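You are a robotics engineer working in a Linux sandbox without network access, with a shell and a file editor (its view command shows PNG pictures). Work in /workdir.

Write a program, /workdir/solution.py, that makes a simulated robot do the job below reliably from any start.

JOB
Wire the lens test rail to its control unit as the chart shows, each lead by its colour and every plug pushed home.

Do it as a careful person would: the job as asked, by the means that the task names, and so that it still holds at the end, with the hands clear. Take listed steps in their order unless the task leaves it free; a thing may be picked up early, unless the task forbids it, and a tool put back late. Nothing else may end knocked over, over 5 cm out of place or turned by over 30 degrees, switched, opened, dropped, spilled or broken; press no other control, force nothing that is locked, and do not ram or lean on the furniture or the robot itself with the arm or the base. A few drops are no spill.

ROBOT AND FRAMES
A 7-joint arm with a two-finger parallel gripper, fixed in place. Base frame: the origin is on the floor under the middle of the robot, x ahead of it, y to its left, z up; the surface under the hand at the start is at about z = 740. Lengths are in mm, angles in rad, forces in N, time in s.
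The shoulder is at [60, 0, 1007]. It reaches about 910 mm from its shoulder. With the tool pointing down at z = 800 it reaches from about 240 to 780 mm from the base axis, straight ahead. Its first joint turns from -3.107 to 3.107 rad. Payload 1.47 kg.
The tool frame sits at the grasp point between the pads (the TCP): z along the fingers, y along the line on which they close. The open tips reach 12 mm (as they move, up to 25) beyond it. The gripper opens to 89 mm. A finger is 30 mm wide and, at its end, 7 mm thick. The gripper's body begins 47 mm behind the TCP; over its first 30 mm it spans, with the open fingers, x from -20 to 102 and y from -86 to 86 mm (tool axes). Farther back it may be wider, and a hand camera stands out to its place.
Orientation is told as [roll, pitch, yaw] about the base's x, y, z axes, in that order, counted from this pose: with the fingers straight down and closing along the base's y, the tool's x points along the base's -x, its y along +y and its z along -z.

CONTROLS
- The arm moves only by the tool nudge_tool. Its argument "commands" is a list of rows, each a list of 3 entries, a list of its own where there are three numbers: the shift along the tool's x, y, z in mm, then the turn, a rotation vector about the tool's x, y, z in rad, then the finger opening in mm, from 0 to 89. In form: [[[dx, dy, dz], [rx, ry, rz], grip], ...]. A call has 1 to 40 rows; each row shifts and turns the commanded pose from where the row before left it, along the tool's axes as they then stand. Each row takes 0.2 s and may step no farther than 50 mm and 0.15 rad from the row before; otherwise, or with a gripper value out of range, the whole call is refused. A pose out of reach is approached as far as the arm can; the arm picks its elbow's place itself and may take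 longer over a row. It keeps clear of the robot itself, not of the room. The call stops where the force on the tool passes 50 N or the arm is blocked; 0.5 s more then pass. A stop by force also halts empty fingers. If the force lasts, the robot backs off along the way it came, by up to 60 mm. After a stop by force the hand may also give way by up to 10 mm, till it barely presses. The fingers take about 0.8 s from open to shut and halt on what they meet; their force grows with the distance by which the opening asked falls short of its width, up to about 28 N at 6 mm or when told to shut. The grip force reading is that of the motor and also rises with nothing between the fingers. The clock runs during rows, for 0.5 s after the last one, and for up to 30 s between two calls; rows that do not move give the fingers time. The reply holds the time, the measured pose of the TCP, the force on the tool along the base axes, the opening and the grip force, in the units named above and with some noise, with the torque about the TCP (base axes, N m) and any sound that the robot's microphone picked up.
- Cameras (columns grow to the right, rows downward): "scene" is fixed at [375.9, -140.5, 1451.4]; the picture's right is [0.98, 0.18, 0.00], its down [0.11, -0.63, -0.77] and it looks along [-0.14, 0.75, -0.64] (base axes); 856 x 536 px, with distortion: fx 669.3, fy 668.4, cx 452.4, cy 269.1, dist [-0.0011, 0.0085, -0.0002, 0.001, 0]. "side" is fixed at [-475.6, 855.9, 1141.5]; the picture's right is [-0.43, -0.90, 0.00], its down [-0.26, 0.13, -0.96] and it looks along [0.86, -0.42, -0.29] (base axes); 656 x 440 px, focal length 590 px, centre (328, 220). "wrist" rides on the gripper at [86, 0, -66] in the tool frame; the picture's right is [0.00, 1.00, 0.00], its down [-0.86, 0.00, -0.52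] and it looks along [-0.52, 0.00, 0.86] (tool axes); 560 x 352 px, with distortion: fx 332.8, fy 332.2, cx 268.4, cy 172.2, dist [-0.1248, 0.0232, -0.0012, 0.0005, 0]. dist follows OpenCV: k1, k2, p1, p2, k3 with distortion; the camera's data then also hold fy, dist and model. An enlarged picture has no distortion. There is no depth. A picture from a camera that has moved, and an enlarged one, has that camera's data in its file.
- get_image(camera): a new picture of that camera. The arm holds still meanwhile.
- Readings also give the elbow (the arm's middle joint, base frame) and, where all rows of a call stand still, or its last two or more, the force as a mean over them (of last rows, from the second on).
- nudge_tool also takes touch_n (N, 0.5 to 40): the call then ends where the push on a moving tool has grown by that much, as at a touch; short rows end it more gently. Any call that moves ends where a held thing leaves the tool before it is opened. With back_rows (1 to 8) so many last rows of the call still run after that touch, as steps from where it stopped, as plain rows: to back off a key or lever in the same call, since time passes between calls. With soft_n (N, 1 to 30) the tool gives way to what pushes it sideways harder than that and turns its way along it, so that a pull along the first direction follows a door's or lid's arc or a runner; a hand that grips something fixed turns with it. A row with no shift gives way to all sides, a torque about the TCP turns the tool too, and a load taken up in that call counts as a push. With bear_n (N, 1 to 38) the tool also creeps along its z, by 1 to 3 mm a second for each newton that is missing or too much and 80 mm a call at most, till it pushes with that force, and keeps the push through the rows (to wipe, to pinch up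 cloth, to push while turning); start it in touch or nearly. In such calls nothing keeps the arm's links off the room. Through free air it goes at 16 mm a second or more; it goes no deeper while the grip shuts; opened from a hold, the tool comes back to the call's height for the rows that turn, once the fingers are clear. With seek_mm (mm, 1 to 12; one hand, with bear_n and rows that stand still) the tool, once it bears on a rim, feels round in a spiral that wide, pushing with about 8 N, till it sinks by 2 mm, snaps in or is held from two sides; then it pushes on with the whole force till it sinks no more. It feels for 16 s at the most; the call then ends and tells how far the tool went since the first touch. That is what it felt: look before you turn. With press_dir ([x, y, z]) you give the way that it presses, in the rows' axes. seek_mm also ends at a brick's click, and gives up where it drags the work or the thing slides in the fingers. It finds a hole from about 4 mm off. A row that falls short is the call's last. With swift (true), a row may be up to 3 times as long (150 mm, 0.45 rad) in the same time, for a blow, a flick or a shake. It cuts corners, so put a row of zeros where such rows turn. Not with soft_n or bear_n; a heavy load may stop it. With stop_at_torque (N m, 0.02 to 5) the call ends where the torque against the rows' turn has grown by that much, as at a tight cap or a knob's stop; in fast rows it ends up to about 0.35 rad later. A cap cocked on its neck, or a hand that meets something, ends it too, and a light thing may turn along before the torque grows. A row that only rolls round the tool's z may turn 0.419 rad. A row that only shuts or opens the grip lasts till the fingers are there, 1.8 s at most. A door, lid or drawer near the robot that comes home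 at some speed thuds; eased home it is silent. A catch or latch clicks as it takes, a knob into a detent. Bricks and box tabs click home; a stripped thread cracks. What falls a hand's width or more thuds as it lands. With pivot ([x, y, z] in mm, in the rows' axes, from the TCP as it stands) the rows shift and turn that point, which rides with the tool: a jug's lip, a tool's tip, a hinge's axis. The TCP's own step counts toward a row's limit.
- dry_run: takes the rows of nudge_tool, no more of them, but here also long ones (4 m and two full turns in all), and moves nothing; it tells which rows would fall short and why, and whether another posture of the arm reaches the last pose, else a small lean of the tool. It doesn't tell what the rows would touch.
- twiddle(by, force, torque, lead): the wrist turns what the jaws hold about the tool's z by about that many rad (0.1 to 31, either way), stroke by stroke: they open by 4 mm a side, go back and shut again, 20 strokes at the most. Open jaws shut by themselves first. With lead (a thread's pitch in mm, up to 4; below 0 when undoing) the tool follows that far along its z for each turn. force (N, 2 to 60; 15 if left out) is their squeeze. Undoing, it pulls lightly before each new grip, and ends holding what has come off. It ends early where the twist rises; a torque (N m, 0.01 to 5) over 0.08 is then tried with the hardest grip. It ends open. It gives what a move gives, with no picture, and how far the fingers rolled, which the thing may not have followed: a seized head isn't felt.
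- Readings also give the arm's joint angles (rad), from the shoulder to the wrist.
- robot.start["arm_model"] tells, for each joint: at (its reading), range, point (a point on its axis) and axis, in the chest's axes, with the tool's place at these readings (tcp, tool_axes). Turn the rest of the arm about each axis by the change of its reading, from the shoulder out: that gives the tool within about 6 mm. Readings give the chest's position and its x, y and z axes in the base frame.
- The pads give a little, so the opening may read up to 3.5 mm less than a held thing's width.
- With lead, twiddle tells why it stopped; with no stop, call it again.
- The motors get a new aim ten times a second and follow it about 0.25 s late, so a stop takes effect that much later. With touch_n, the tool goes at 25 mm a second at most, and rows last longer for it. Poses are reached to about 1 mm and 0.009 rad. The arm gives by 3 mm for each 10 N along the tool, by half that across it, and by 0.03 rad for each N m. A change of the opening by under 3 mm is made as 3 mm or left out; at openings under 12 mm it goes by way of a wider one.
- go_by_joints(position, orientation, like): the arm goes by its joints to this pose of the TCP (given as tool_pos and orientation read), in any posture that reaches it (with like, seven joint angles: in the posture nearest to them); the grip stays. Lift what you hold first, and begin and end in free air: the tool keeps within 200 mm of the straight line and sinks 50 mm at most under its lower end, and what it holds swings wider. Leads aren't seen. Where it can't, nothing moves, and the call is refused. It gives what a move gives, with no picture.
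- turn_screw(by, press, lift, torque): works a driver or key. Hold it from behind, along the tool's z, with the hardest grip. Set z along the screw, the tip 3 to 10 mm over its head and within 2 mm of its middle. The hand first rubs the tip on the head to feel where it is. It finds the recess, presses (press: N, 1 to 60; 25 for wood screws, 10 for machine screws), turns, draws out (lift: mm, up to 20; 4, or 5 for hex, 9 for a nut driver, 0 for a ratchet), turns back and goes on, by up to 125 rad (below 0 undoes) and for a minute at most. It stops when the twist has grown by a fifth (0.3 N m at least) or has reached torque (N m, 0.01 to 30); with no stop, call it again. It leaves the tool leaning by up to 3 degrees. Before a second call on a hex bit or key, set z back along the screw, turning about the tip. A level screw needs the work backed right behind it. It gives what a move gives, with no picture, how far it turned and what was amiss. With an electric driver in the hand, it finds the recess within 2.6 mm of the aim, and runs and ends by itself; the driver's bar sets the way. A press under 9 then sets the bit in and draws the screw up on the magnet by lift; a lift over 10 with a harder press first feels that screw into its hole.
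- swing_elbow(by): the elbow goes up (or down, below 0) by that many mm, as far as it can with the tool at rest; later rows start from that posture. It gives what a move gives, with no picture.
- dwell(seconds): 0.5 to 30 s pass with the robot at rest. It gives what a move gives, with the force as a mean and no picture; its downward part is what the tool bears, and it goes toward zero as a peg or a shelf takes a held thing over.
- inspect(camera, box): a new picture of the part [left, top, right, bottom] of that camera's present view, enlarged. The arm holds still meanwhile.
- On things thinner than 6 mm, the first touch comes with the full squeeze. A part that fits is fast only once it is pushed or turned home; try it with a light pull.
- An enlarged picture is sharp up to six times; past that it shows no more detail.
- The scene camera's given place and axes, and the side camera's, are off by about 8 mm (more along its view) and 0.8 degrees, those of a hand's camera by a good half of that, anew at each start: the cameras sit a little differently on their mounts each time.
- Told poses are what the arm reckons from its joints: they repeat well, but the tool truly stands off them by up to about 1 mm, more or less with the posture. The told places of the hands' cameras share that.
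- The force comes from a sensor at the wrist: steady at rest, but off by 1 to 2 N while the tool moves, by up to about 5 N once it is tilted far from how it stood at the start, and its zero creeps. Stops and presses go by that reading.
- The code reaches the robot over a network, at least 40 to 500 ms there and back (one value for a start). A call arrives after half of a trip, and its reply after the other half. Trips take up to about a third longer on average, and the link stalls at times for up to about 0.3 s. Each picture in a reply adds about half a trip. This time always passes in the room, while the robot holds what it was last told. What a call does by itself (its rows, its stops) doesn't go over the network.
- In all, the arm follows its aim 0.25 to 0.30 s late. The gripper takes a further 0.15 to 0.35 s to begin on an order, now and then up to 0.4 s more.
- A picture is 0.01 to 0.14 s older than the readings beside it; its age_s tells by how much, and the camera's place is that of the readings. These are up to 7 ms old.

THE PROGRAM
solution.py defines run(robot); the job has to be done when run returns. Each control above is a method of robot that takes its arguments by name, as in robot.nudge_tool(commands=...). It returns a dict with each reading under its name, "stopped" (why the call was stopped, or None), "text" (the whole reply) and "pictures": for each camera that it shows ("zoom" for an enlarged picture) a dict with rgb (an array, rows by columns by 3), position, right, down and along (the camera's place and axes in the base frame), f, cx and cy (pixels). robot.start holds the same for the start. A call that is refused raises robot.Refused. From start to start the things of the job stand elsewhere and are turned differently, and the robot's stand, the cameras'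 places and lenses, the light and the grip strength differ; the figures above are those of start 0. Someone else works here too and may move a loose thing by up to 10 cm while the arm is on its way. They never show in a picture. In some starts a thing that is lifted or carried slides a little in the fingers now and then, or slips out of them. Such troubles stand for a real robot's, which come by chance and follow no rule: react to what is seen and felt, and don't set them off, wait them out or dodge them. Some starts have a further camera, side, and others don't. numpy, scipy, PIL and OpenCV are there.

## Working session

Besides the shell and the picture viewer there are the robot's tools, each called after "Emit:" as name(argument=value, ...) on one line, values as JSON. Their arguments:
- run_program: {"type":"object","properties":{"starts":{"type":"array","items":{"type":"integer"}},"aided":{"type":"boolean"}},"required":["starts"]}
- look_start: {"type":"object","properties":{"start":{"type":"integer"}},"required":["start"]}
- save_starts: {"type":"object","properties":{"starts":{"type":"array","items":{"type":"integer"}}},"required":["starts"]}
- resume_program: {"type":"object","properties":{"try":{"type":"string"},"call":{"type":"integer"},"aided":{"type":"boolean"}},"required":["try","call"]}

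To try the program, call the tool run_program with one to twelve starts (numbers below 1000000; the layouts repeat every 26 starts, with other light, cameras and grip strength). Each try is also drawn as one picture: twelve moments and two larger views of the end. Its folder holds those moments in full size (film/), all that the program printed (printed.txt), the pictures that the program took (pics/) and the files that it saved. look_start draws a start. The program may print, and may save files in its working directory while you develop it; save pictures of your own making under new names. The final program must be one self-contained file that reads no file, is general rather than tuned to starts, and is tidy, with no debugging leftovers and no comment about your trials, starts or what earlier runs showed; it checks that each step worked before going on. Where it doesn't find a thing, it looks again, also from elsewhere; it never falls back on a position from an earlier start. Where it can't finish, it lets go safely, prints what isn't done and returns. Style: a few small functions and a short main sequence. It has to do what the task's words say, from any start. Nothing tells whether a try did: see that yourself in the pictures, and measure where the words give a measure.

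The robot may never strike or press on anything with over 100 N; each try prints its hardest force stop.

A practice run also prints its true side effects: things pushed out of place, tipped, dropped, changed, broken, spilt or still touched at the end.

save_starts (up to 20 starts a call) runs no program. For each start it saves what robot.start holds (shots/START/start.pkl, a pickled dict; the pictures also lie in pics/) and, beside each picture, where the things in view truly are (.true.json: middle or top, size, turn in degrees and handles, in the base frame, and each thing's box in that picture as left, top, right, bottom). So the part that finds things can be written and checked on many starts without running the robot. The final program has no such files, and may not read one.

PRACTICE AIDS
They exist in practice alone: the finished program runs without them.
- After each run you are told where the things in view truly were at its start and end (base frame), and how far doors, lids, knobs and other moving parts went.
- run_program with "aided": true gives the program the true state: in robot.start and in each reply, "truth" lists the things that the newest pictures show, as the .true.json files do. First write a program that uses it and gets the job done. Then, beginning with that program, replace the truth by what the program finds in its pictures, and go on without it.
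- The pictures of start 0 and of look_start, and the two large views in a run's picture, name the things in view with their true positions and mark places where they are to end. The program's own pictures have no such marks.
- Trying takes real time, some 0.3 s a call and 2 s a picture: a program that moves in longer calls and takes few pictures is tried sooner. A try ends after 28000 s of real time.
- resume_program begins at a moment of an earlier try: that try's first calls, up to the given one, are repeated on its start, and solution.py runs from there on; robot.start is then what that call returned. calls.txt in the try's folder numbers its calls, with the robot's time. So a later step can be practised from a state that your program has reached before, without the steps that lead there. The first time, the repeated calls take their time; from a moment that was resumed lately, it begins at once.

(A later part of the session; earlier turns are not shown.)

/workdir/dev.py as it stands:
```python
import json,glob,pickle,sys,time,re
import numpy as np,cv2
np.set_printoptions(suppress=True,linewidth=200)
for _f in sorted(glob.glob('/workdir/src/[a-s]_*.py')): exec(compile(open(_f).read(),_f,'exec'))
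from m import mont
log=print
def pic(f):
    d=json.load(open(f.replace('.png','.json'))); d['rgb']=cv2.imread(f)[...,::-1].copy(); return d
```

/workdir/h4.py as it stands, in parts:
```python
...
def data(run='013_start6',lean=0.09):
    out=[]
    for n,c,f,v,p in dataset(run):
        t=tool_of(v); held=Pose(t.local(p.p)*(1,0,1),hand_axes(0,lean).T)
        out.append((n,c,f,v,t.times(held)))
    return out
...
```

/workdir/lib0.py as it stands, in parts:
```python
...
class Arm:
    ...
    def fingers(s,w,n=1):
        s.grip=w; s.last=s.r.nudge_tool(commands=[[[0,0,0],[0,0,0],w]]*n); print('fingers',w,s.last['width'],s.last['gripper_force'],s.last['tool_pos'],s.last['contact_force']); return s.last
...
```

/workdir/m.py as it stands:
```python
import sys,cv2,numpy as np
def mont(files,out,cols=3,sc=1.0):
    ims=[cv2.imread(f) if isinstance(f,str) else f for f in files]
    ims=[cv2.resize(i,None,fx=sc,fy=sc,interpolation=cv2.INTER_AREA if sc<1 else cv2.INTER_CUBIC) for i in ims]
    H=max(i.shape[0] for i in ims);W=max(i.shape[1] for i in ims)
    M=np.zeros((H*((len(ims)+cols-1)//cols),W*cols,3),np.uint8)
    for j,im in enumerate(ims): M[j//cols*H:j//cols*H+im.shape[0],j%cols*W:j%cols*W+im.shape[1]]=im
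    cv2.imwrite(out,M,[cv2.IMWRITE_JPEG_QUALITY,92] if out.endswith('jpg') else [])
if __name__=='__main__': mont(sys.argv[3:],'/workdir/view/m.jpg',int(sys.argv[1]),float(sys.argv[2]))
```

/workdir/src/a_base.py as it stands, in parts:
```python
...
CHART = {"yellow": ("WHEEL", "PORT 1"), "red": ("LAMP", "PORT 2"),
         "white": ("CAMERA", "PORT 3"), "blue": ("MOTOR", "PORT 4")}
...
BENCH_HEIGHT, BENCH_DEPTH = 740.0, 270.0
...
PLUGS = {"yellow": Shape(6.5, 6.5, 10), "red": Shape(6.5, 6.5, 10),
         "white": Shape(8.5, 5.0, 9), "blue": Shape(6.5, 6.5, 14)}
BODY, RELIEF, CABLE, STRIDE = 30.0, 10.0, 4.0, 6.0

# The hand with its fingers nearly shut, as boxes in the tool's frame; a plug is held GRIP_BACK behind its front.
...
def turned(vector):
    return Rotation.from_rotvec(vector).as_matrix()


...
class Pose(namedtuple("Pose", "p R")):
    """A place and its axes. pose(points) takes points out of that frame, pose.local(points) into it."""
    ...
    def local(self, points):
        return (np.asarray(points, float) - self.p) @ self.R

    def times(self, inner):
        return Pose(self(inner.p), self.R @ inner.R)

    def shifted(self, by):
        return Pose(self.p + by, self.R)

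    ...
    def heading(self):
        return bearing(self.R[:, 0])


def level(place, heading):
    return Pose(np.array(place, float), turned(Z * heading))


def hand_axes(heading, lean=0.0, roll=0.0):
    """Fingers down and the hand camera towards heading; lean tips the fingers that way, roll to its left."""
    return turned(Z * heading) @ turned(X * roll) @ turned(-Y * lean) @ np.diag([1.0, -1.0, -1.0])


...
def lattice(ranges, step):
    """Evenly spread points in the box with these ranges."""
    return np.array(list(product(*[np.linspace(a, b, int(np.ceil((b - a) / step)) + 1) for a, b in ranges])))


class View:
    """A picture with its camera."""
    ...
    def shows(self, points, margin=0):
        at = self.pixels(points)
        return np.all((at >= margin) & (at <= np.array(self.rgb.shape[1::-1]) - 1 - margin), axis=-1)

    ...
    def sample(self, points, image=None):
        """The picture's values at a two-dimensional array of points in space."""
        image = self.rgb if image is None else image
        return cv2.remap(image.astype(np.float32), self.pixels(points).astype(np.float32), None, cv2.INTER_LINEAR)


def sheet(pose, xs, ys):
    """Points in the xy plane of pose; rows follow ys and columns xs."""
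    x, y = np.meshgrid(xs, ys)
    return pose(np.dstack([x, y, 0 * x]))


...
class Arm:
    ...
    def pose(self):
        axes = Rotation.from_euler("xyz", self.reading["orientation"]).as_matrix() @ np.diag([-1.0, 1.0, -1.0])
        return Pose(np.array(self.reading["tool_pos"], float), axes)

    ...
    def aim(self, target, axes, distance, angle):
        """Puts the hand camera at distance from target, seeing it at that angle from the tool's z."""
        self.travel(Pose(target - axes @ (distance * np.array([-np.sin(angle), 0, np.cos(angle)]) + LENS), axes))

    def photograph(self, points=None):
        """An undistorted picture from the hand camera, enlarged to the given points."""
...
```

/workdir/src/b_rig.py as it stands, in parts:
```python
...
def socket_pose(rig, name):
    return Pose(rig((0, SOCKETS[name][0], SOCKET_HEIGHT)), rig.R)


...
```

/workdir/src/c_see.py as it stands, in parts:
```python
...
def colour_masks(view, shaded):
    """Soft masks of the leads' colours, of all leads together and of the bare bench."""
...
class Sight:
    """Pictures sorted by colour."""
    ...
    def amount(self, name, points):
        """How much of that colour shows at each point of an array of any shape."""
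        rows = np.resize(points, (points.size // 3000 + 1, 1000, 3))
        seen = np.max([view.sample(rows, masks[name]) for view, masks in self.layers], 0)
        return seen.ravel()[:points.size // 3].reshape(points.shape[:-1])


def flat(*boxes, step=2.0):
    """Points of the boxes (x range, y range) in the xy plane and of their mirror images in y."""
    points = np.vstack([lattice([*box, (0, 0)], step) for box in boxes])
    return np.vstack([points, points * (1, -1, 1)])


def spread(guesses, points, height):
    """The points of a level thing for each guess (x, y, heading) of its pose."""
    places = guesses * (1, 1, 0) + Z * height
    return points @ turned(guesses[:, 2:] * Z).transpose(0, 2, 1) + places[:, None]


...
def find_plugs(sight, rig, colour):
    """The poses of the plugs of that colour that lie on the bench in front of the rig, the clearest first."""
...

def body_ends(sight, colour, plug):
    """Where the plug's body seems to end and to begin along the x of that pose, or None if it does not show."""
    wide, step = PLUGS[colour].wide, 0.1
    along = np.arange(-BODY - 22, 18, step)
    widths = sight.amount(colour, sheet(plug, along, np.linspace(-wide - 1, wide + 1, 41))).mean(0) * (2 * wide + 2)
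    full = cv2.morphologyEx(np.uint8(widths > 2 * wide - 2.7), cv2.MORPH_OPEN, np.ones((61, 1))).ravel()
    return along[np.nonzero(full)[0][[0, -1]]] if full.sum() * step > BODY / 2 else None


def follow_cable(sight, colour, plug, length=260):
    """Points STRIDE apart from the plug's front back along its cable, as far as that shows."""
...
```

```bash
cd /workdir && cat x9.py | head -40; cat shots/4/pics/*scene.true.json | python3 -c "
import json,sys
d=json.load(sys.stdin); print(type(d)); 
for t in (d if isinstance(d,list) else d.get('things',[])): print(t)" | cut -c1-220 | head -30; ls runs
```

```text
from dev import *
import dev
dev.log=lambda *a:None
ims=[]
for run in sorted(glob.glob('runs/012_start*/data.pkl')):
    D=pickle.load(open(run,'rb')); rig=Pose(*D['rig']); v=View(D['ov'],D['err']); S=Sight(v); out=run[9:16]; t0=time.time()
    im=cv2.resize(v.rgb[...,::-1],None,fx=1.5,fy=1.5)[:330].copy(); px=lambda p:np.int32(np.round((v.pixels(p)+.5)*1.5-.5))
    for c in CHART:
        for p in find_plugs(S,rig,c):
            n=nearer_socket(rig,c,p,set()); g=plug_grip(p,c,insertion_tilt(rig,c,n)[0],rig,set())
            ok=g is not None and has_room(S,c,g) and pin_is_free(S,c,p)
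            if not ok:
                line=follow_cable(S,c,p); cv2.polylines(im,[px(line)],False,(255,0,255))
                h,back=next(haul_grips(S,c,line,rig,set()),(None,0))
                out+=f" | {c} x{rig.local(p(-X*21))[0]:.0f} {'rig' if g is None else 'cable'} back{back}"
                if h:
                    i=round(back/6); st=level(line[i],bearing(line[max(i-2,0)]-line[i+2])); pl=free_place(S,rig,set(),st,back)
                    cv2.circle(im,tuple(px(st.p)),8,(0,0,0),1); cv2.arrowedLine(im,tuple(px(pl(-X*back))),tuple(px(pl(X*10))),(0,255,0),1,tipLength=.1)
    print(out,round(time.time()-t0,1),[insertion_tilt(rig,c,n) for c,n in (('red','LAMP'),('yellow','WHEEL'),('white','CAMERA'))].__repr__().replace('np.float64',''))
    ims.append(im)
mont(ims[:10],'view/m.jpg',2,1)
<class 'dict'>
{'name': 'yellow lead', 'centre': [442.0, 369.0, 742.0], 'corners': [[377.0, 488.0, 746.0], [340.0, 458.0, 746.0], [501.0, 270.0, 742.0], [529.0, 295.0, 742.0]], 'top_z': 746.0, 'box': [519, 397, 694, 532]}
{'name': 'yellow plug', 'centre': [325.0, 476.0, 746.0], 'size': [13.0, 13.0, 50.0], 'yaw': 39.0, 'tilt': 90, 'foot_top_z': [740.0, 753.0], 'box': [501, 386, 523, 407]}
{'name': 'yellow plug', 'centre': [363.0, 506.0, 746.0], 'size': [13.0, 13.0, 50.0], 'yaw': 39.0, 'tilt': 90, 'foot_top_z': [740.0, 753.0], 'box': [536, 381, 559, 401]}
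{'name': 'red lead', 'centre': [128.0, 667.0, 743.0], 'corners': [[64.0, 762.0, 742.0], [36.0, 737.0, 742.0], [196.0, 547.0, 746.0], [233.0, 586.0, 746.0]], 'top_z': 746.0, 'box': [372, 304, 463, 361]}
{'name': 'red plug', 'centre': [209.0, 529.0, 746.0], 'size': [13.0, 13.0, 50.0], 'yaw': -144.0, 'tilt': 90, 'foot_top_z': [740.0, 753.0], 'box': [426, 358, 442, 376]}
{'name': 'red plug', 'centre': [245.0, 567.0, 746.0], 'size': [13.0, 13.0, 50.0], 'yaw': -146.0, 'tilt': 90, 'foot_top_z': [740.0, 753.0], 'box': [461, 351, 476, 368]}
{'name': 'white lead', 'centre': [407.0, 288.0, 742.0], 'corners': [[516.0, 245.0, 742.0], [304.0, 376.0, 745.0], [279.0, 334.0, 745.0], [504.0, 214.0, 742.0]], 'top_z': 745.0, 'box': [437, 433, 679, 554]}
{'name': 'white plug', 'centre': [260.0, 345.0, 745.0], 'size': [17.0, 10.0, 49.0], 'yaw': 60.0, 'tilt': 90, 'foot_top_z': [740.0, 750.0], 'box': [404, 429, 441, 452]}
{'name': 'white plug', 'centre': [284.0, 387.0, 745.0], 'size': [17.0, 10.0, 49.0], 'yaw': 60.0, 'tilt': 90, 'foot_top_z': [740.0, 750.0], 'box': [438, 416, 475, 437]}
{'name': 'blue lead', 'centre': [167.0, 606.0, 744.0], 'corners': [[126.0, 711.0, 746.0], [92.0, 700.0, 743.0], [201.0, 465.0, 746.0], [240.0, 505.0, 746.0]], 'top_z': 747.0, 'box': [394, 315, 453, 384]}
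{'name': 'blue plug', 'centre': [211.0, 442.0, 746.0], 'size': [13.0, 13.0, 54.0], 'yaw': -157.0, 'tilt': 90, 'foot_top_z': [739.0, 754.0], 'box': [406, 384, 418, 406]}
{'name': 'blue plug', 'centre': [247.0, 481.0, 746.0], 'size': [13.0, 13.0, 54.0], 'yaw': -163.0, 'tilt': 90, 'foot_top_z': [739.0, 754.0], 'box': [445, 375, 456, 396]}
002_start1
004_start0
005_start0
006_start0
007_start0
008_start0
009_start0
010_start0
011_start0
011_start12
012_start1
012_start10
012_start11
012_start13
012_start2
012_start3
012_start4
012_start5
012_start6
012_start7
012_start8
012_start9
013_start6
```

```bash
cd /workdir && cat > x10.py <<'E'
from dev import *
ims=[]
for run in sorted(glob.glob('runs/012_start*/data.pkl')):
    D=pickle.load(open(run,'rb')); rig=Pose(*D['rig']); v=View(D['ov'],D['err'])
    P=rig(np.dstack([*np.meshgrid(np.arange(30,-300,-1.6),np.arange(480,-380,-1.6),indexing='ij'),np.full((207,538),4.)]))
    im=np.uint8(v.sample(P))[...,::-1].copy(); cv2.putText(im,run[14:16],(5,200),0,0.7,(255,0,255),2)
    ims.append(im)
mont(ims,'view/m.jpg',3,1)
E
python3 x10.py
```

```text
(no output)
```

View /workdir/view/m.jpg

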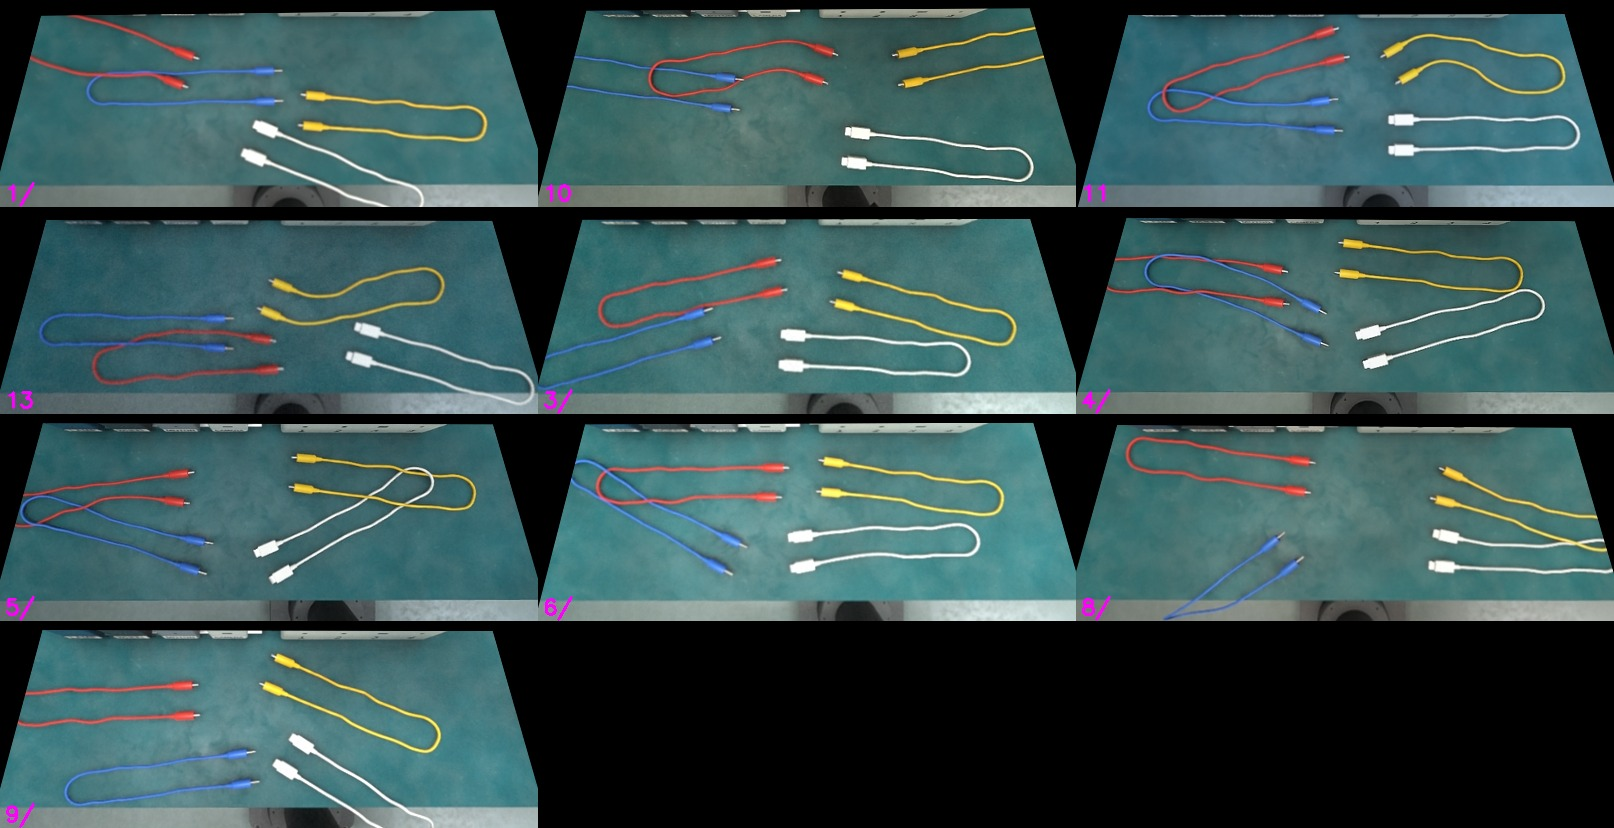

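```bash
cd /workdir && cp -r src src_v1 && grep -n "^\[6[0-8] " runs/013_start6/log.txt | cut -c1-260 && python3 - <<'E'
s=open('src/c_see.py').read()
a=s.index('def body_ends'); 
s=s[:a]+'''def follow_cable(sight, colour, start):
    """Points STRIDE apart along the lead as far as it shows, from the plug at start back through crossings."""
    stub = [start(-X * back) for back in np.arange(0, BODY + RELIEF, STRIDE)]
    paths, scores = np.array([[(*p[:2], start.heading + np.pi) for p in stub]]), np.zeros(1)
    bends, best = np.linspace(-0.6, 0.6, 13), (0, paths[0])
    while paths.shape[1] * STRIDE < LEAD and scores.max() > best[0] - 4:
        paths, bend = np.repeat(paths, len(bends), 0), np.tile(bends, len(paths))
        steps = paths[:, -1] + bend[:, None] * Z
        ahead = spread(steps, lattice([(2, STRIDE), (-1, 1), (0, 0)], 2), BENCH_HEIGHT + CABLE / 2)
        seen = 0.7 * sight.amount(colour, ahead) + 0.3 * np.minimum(sight.amount("leads", ahead), 1)
        scores = np.repeat(scores, len(bends)) + seen.mean(1) - 0.35 - 1.2 * bend ** 2
        steps[:, :2] = ahead[:, -2:, :2].mean(1)
        order = np.argsort(-scores)
        kept = order[np.sort(np.unique(np.round(steps[order] / (2, 2, 0.2)), axis=0, return_index=True)[1])[:80]]
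        paths, scores = np.concatenate([paths[kept], steps[kept, None]], 1), scores[kept]
        best = max(best, (scores[0], paths[0]), key=lambda path: path[0])
    return best[1] * (1, 1, 0) + Z * (BENCH_HEIGHT + CABLE / 2)


def fit_cable(sight, colour, near):
    """The pose of the straight piece of that lead nearest to a pose, and how clearly it shows."""
    offsets = lattice([(-20, 20), (-6, 6)], 1) * (0.7, 0.06)
    guesses = np.array([(*near(Y * side)[:2], near.heading + turn) for side, turn in offsets])
    seen = sight.amount(colour, spread(guesses, flat(((-14, 14), (0.6, 0.6))), near.p[2])).mean(1)
    best = np.argmax(seen - 0.01 * abs(offsets[:, 0]))
    return level((*guesses[best, :2], near.p[2]), guesses[best, 2]), seen[best]


def survey(arm, rig, y):
    """The bench in front of the rig from high above."""
    arm.aim(rig((-120, y, 0)), hand_axes(rig.heading, 0.3), 490, 0.3)
    halves = [(y - 420, y + 45), (y - 45, y + 420)]
    return Sight(*[arm.photograph(rig(lattice([(-BENCH_DEPTH, 0), half, (0, 0)], 100))) for half in halves])


def look_down(arm, place, heading):
    """A close sight of a place from straight above, with the hand turned to heading."""
    arm.aim(place, hand_axes(heading, 0.25), 275, 0.25)
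    return Sight(arm.photograph(level(place, heading)(lattice([(-50, 50), (-50, 50), (0, 0)], 100))))


def plug_outline(colour):
    """The edges that a held plug shows: their points, the picture's axis across each and the way into the plug."""
    def arc(x, radius, first, last):
        angles = np.linspace(first, last, 6) * [[1], [-1]]
        return np.dstack([x + 0 * angles, radius * np.sin(angles), radius * np.cos(angles)]).reshape(-1, 3)

    def bar(x, ys, z):
        return flat((x, ys), step=0.6) + Z * z

    if colour == "white":
        fronts = [bar((-0.2, -0.2), (6.6, 7.4), -4.6), bar((9.3, 9.3), (1, 4.5), 1.2)]
        rear, sides = bar((-29.8, -29.8), (4.8, 7), 4.7), [bar((-5, -1.5), (8.5, 8.5), 4), bar((1, 6), (6, 6), 2.25)]
    else:
        fronts = [arc(0, -5.7, 0.55, 0.95), arc(0, 1.75 if colour == "blue" else 2.75, 0, 0.7)]
        rear, sides = arc(-29.5, 6.1, 0.85, 1.1), [bar((-5.5, -1.5), (6.47, 6.47), 0)]
    return ([(edge, 0, 1) for edge in fronts] + [(rear, 0, -1)]
            + [(edge[edge[:, 1] * way > 0], 1, way) for edge in sides for way in (1, -1)])


def fit_held_plug(view, colour, plug):
    """The pose of a plug that may have slid and pitched between the fingers, and how clearly it shows."""
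    outline, mask = plug_outline(colour), colour_masks(view, True)[colour]
    light = (view.rgb.astype(np.float32) / 255) ** 2.2
    tint, shade = light @ np.float32(TINTS[colour]), cv2.GaussianBlur(light.mean(2), (0, 0), 8) + 0.02
    ray = plug.local(view.camera.p) * (1, 0, 1)
    ray /= np.linalg.norm(ray)
    moves = np.array([[*np.cross(Y, ray), 0], [*ray * 3, 0], [*Y, 0], [0, 0, 0, 0.05]])

    def search(guesses, image, blur, scale, steps):
        slopes = [slope * 2.5 * blur / scale for slope in np.gradient(cv2.GaussianBlur(image, (0, 0), blur))]
        for step in steps:
            guesses = (guesses[:, None] + lattice([(-1, 1)] * 4, 1) @ moves * step).reshape(-1, 4)
            axes = turned(guesses[:, 3:] * Y).transpose(0, 2, 1)
            fit = np.mean([way * view.sample(plug(edge @ axes + guesses[:, None, :3]), slopes[axis]).mean(1)
                           for edge, axis, way in outline], 0)
            best = np.argsort(0.002 * (guesses[:, :3] @ ray) ** 2 - fit)[:12]
            guesses, clear = guesses[best], fit[best[0]]
        return guesses, clear

    guesses, _ = search(lattice([(-4, 4), (-1, 1), (0, 0), (-4, 4)], 1) @ moves * 3, mask, 3, 1, (1, 0.6))
    guesses, clear = search(guesses, mask, 0.5, 1, (0.4, 0.25))
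    guesses, _ = search(guesses, tint, 1.1, shade, (0.3, 0.25, 0.2, 0.15, 0.1, 0.05))
    return plug.times(Pose(guesses[0, :3] * (1, 0, 1), turned(Y * guesses[0, 3]))), clear


def look_in_hand(arm, colour, held):
    """The plug's pose in the tool's frame, measured near the supposed one, or None if it is not to be made out."""
    plug = arm.pose.times(held)
    plug, clear = fit_held_plug(arm.photograph(plug(lattice([(-48, 20), (-20, 20), (0, 0)], 100))), colour, plug)
    seen = Pose(arm.pose.local(plug.p), arm.pose.R.T @ plug.R)
    log("in hand", colour, held.local(seen.p).round(1), np.degrees(Rotation.from_matrix(held.R.T @ seen.R).as_rotvec()[1]).round(1), round(float(clear), 2), arm.reading["width"]) #DEBUG
    return seen if clear > 0.42 else None


def socket_gap(arm, rig, colour, name):
    """How far the plug stands out from home in that socket, or None if none is there."""
    socket, (wide, high, _) = socket_pose(rig, name), PLUGS[colour]
    arm.aim(socket(-X * 10), hand_axes(rig.heading, 0.35), 230, 0.3)
    sight = Sight(arm.photograph(socket(lattice([(-60, 10), (-40, 40), (0, 0)], 100))))
    along, across = np.arange(-BODY - 22, -10, 0.1), np.linspace(-wide - 1, wide + 1, 41)
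    widths = sight.amount(colour, sheet(socket.shifted(Z * high / 2), along, across)).mean(0) * (2 * wide + 2)
    body = along[cv2.morphologyEx(np.uint8(widths > 2 * wide - 2.7), cv2.MORPH_OPEN, np.ones((61, 1))).ravel() > 0]
    log("gap", name, body[[0, -1]].round(1) if len(body) else None) #DEBUG
    return 1 - BODY - body[0] if len(body) > 100 else None
'''
open('src/c_see.py','w').write(s)
s=open('src/a_base.py').read()
s=s.replace("BODY, RELIEF, CABLE, STRIDE = 30.0, 10.0, 4.0, 6.0\n",'''BODY, RELIEF, CABLE, LEAD, STRIDE = 30.0, 10.0, 4.0, 600.0, 6.0
# For each colour, the mix of red, green and blue that sets it off from the bench and the fingers.
TINTS = {"yellow": (0.6, 0.4, -1), "red": (1, -0.5, -0.5), "white": (1, -0.5, 0), "blue": (-0.1, -0.9, 1)}
''')
open('src/a_base.py','w').write(s)
E
cat > h9.py <<'E'
import dev
from h4 import data
from dev import *
for n,c,f,v,p in data():
    t=time.time(); q,s=fit_held_plug(v,c,p)
    out=[]
    for sh in ((6,0,0,0),(-5,0,4,0.2),(0,0,-5,-0.3)):
        q2,_=fit_held_plug(v,c,p.times(Pose(np.array(sh[:3],float),turned(Y*sh[3])))); out+=[p.local(q2.p)[2],np.degrees(Rotation.from_matrix(p.R.T@q2.R).as_rotvec()[1])]
    print(n,c[:3],'F' if f else ' ',p.local(q.p).round(1),np.degrees(Rotation.from_matrix(p.R.T@q.R).as_rotvec()[1]).round(1),round(float(s),2),np.round(out,1))
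print(time.time()-t)
E
python3 h9.py
```

```text
95:[60 100.0]    . nudge {'commands': 5} [518.9, 279.6, 843.1] [1.016, 0.34, -0.433, 2.063, -0.082, 0.656, 2.269] [-0.2, 0.2, -0.6] 12.8 None None
96:[61 102.0]    . nudge {'commands': 15} [514.2, 367.4, 842.3] [0.902, 0.435, -0.215, 1.901, -0.016, 0.663, 1.67] [-0.4, -0.1, 0.2] 0.0 stopped in row 6: the held thing left the tool; the commanded pose is now the measured one None
97:[61 102.0] in hand [-32.6  -1.1] None 0.0
98:[62 104.0]    . nudge {'commands': 6} [517.0, 281.5, 857.5] [1.011, 0.311, -0.422, 2.051, -0.103, 0.696, 2.279] [-0.3, 0.1, -0.2] 0.0 None None
99:[63 105.5]    . nudge {'commands': 3} [530.2, 275.5, 792.6] [0.953, 0.466, -0.387, 2.053, -0.044, 0.546, 2.246] [-0.6, 0.2, 0.3] 0.0 None None
100:[64 107.4]    . nudge {'commands': 5, 'touch_n': 5} [533.8, 273.9, 775.6] [0.935, 0.51, -0.375, 2.046, -0.028, 0.508, 2.236] [-0.1, -0.1, -0.3] 0.0 None None
101:[65 110.4]    . nudge {'commands': 11, 'touch_n': 3.5} [534.7, 272.8, 766.8] [0.915, 0.525, -0.358, 2.049, -0.01, 0.482, 2.21] [-0.2, 0.1, -0.2] 0.0 None None
102:[66 111.6]    . nudge {'commands': 2} [534.8, 273.0, 768.3] [0.915, 0.522, -0.358, 2.049, -0.01, 0.483, 2.21] [-0.1, -0.2, -0.1] 0.0 None None
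103:[67 113.3]    . nudge {'commands': 1} [535.0, 272.9, 768.7] [0.915, 0.522, -0.36, 2.049, -0.01, 0.483, 2.21] [0.3, -0.6, 2.1] 22.7 None None
104:[68 115.6]    . nudge {'commands': 7} [511.7, 282.7, 884.9] [1.016, 0.248, -0.419, 2.044, -0.119, 0.759, 2.285] [-0.1, 0.0, -0.5] 22.7 None None
105:[68 115.6] TROUBLE the red plug slipped or did not go into LAMP
35 yel F [ 0.2  0.  -0.3] -0.9 0.19 [ 0.1 -1.1 -0.1 -1.1 -0.9 -0.3]
38 yel   [ 1.4 -0.   1.4] -2.3 0.16 [ 1.7 -2.6  1.4 -2.3 -3.1  0.6]
59 red F [ 0.2 -0.   0.2] -0.9 0.19 [ 0.5 -1.3  0.5 -1.3  0.1 -0.9]
101 yel F [ 0.7 -0.   0.1] -1.3 0.18 [ 0.5 -1.6  0.3 -1.3 -0.5 -0.7]
104 yel   [0.6 0.  0.2] -0.9 0.2 [ 0.5 -1.   0.2 -0.9 -0.4 -0.3]
125 red F [ 1.  -0.  -0.1] -0.3 0.18 [ 0.2 -0.4 -0.  -0.3 -0.2 -0.1]
128 red   [ 1.1 -0.   0.2] -1.1 0.2 [ 0.6 -1.7  0.3 -1.3 -0.4 -0.6]
149 whi F [ 0.6 -0.   0.3] -0.7 0.15 [ 0.8 -1.1  0.6 -1.  -0.4 -0.1]
152 whi   [0.8 0.  0.9] 2.1 0.16 [1.1 2.  0.9 2.1 0.1 2.9]
173 yel F [-0.6 -0.   0.3] 16.2 0.18 [ 0.8 15.3  0.3 16.  -0.5 17.3]
176 yel   [-0.5 -0.   1.1] 19.2 0.17 [ 2.7 17.2  1.6 18.6 -3.7 15.2]
197 yel F [-0.3  0.  -0.2] 15.8 0.17 [ 0.1 15.3 -0.2 15.6 -0.9 16.6]
200 yel   [0.6 0.  1.7] 19.1 0.17 [ 2.6 18.3  1.6 17.9 -1.2 16.3]
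221 yel F [-1.4 -0.   0.8] 12.5 0.17 [ 1.1 12.   1.  12.2  0.3 12.9]
224 yel   [-1.2  0.   1.5] 16.8 0.18 [ 2.5 15.2  2.  16.2 -0.7 20.2]
233 yel   [-1.3  0.   3.6] 8.3 0.19 [4.5 7.6 4.  8.2 0.1 4.6]
254 yel F [ 0.8 -0.   1.3] 9.3 0.18 [ 1.2  9.5  1.1  9.6  0.1 10.6]
257 yel   [0.4 0.  0.5] 8.5 0.19 [ 1.3  7.4  0.5  8.9 -2.1 14.2]
266 yel   [-0.1 -0.   1.3] 5.6 0.19 [1.8 5.  1.4 5.7 0.1 6.9]
287 yel F [0.3 0.  1. ] 10.3 0.16 [ 1.2 10.   1.1 10.3 -0.4 12.3]
290 yel   [-0.7  0.  -0.8] 9.5 0.19 [ 0.4  7.4 -0.1  8.5 -2.2 11.9]
311 yel F [-0.4  0.   0.7] 12.7 0.17 [ 0.9 12.6  0.8 12.7  0.  13.6]
314 yel   [-0.5  0.   0.8] 19.5 0.18 [ 3.4 15.6  2.2 17.5 -3.  14.9]
335 yel F [-0.8  0.   0.5] 13.0 0.17 [ 0.8 12.6  0.5 13.  -0.2 13.8]
338 yel   [-0.1  0.   0.9] 17.3 0.19 [ 2.4 13.9  2.3 14.  -0.4 17.2]
347 yel   [-0.2 -0.   2.4] 11.0 0.19 [ 2.9 10.5  2.6 10.9  0.3 13.3]
375 blu F [ 0.3 -0.  -0.2] -0.7 0.17 [ 0.2 -1.3 -0.1 -1.  -0.5 -0.6]
378 blu   [ 0.7 -0.   0.6] -0.7 0.19 [ 1.5 -1.4  1.  -1.  -1.9  1.1]
399 red F [-0.3 -0.  -0.2] -1.1 0.18 [ 0.2 -1.4 -0.1 -1.1 -0.3 -1. ]
402 red   [ 0.1 -0.   0.6] -2.0 0.19 [ 0.8 -2.1  0.7 -2.  -0.  -1.4]
423 blu F [ 0.3 -0.   0. ] -1.0 0.18 [ 0.3 -1.3  0.2 -1.1 -0.7 -0.4]
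426 blu   [ 0.2 -0.   1.8] -3.0 0.18 [ 2.5 -3.6  2.  -3.2  0.6 -2.1]
466 whi F [ 0.7 -0.   0.3] 0.3 0.15 [ 0.7  0.   0.4  0.4 -0.8  1.3]
469 whi   [ 0.7 -0.   0.4] -0.0 0.16 [ 0.8 -0.3  0.7 -0.1 -0.6  1. ]
0.6680746078491211
```

```bash
cd /workdir && sed -i 's/search(guesses, mask, 0.5, 1, (0.4, 0.25))/search(guesses, mask, 0.5, 0.25, (0.4, 0.25))/' src/c_see.py && python3 h9.py | awk 'NR%3==1' && cat > x11.py <<'E'
from dev import *
import dev
dev.log=lambda *a:None
ims=[]
def show(S,rig,tag):
    P=rig(np.dstack([*np.meshgrid(np.arange(30,-300,-1.6),np.arange(480,-380,-1.6),indexing='ij'),np.full((207,538),4.)]))
    im=np.uint8(np.max([v.sample(P) for v,_ in S.layers],0))[...,::-1].copy(); cv2.putText(im,tag,(5,200),0,0.7,(255,0,255),2)
    px=lambda p:np.int32(np.round((np.array([480,30])-rig.local(p)[...,[1,0]])/1.6))
    out=tag; t=time.time()
    for c in CHART:
        for p in find_plugs(S,rig,c)[:1]:
            line=follow_cable(S,c,p); cv2.polylines(im,[px(line)],False,(0,0,0))
            h=np.unwrap(np.arctan2(*np.diff(line,axis=0).T[1::-1]))
            out+=f' {c} {len(line)*6} {h[-1]-h[0]:.1f}'
    print(out,round(time.time()-t,1)); ims.append(im)
for run in sorted(glob.glob('runs/012_start*/data.pkl')):
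    D=pickle.load(open(run,'rb')); rig=Pose(*D['rig']); v=View(D['ov'],D['err']); show(Sight(v),rig,run[14:16])
p,R,me=pickle.load(open('runs/013_start6/rig.pkl','rb'))
for n in (162,364,412,436,479):
    show(Sight(*[View(pickle.load(open(f'runs/013_start6/pic{k:03d}.pkl','rb')),me) for k in (n,n+1)]),Pose(p,R),str(n))
mont(ims,'view/m.jpg',3,1)
E
python3 x11.py
```

```text
35 yel F [ 0.2  0.  -0.3] -0.9 0.75 [ 0.1 -1.1 -0.1 -1.1 -0.7 -0.6]
101 yel F [ 0.7 -0.   0.1] -1.3 0.76 [ 0.5 -1.6  0.3 -1.4 -0.5 -0.7]
128 red   [ 1.1 -0.   0.2] -1.1 0.78 [ 0.6 -1.7  0.3 -1.3 -0.3 -0.6]
173 yel F [-0.6 -0.   0.3] 16.2 0.71 [ 0.4 15.8  0.3 16.  -0.5 17.3]
200 yel   [-0.5 -0.  -0.4] 16.3 0.74 [ 0.6 16.  -0.2 16.2 -3.  16.5]
233 yel   [-1.3  0.   3.6] 8.3 0.78 [3.7 7.7 3.5 8.2 0.1 4.6]
266 yel   [-0.1 -0.   1.2] 5.7 0.76 [1.8 5.2 1.4 5.7 0.1 6.9]
311 yel F [-0.4  0.   0.7] 12.7 0.69 [ 0.9 12.6  0.8 12.7 -0.3 14. ]
338 yel   [-0.2  0.   0.6] 18.0 0.77 [ 1.4 16.9  1.  16.9 -0.3 16.9]
378 blu   [ 0.7 -0.   0.6] -0.7 0.78 [ 1.4 -1.3  1.  -1.  -2.3  1.7]
423 blu F [ 0.3 -0.   0. ] -1.0 0.73 [ 0.3 -1.3  0.2 -1.1 -0.7 -0.4]
469 whi   [ 0.7 -0.   0.4] -0.0 0.64 [ 1.  -0.4  0.7 -0.1 -0.6  1. ]
1/ yellow 600 -3.1 red 216 0.4 white 600 -3.1 blue 600 3.1 1.0
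10 yellow 234 -0.1 red 600 3.2 white 528 -2.9 blue 276 0.0 1.1
11 yellow 600 -3.1 red 600 3.0 white 600 -3.1 blue 600 2.9 1.0
13 yellow 600 -3.1 red 600 3.3 white 582 -4.0 blue 600 3.0 1.2
3/ yellow 600 -3.2 red 600 3.2 white 600 -3.1 blue 300 -0.4 1.1
4/ yellow 600 3.1 red 276 0.3 white 600 -3.1 blue 600 3.2 1.2
5/ yellow 600 -3.3 red 276 -0.1 white 600 -3.0 blue 600 3.0 1.7
6/ yellow 600 -3.1 red 600 3.2 white 600 -3.1 blue 306 0.8 1.0
8/ yellow 264 0.4 red 600 3.2 white 270 0.2 blue 228 -0.3 0.7
9/ yellow 600 3.1 red 276 0.1 white 576 -3.6 blue 600 3.1 0.9
162 yellow 600 3.3 red 426 -1.2 white 600 1.3 blue 600 3.0 1.8
364 yellow 600 2.0 red 420 -2.2 white 96 0.2 blue 600 2.9 1.3
412 yellow 600 2.1 white 96 0.3 blue 600 -1.4 1.0
436 yellow 600 2.1 white 102 0.4 blue 480 5.3 1.1
479 yellow 288 -1.9 blue 480 5.1 0.9
```

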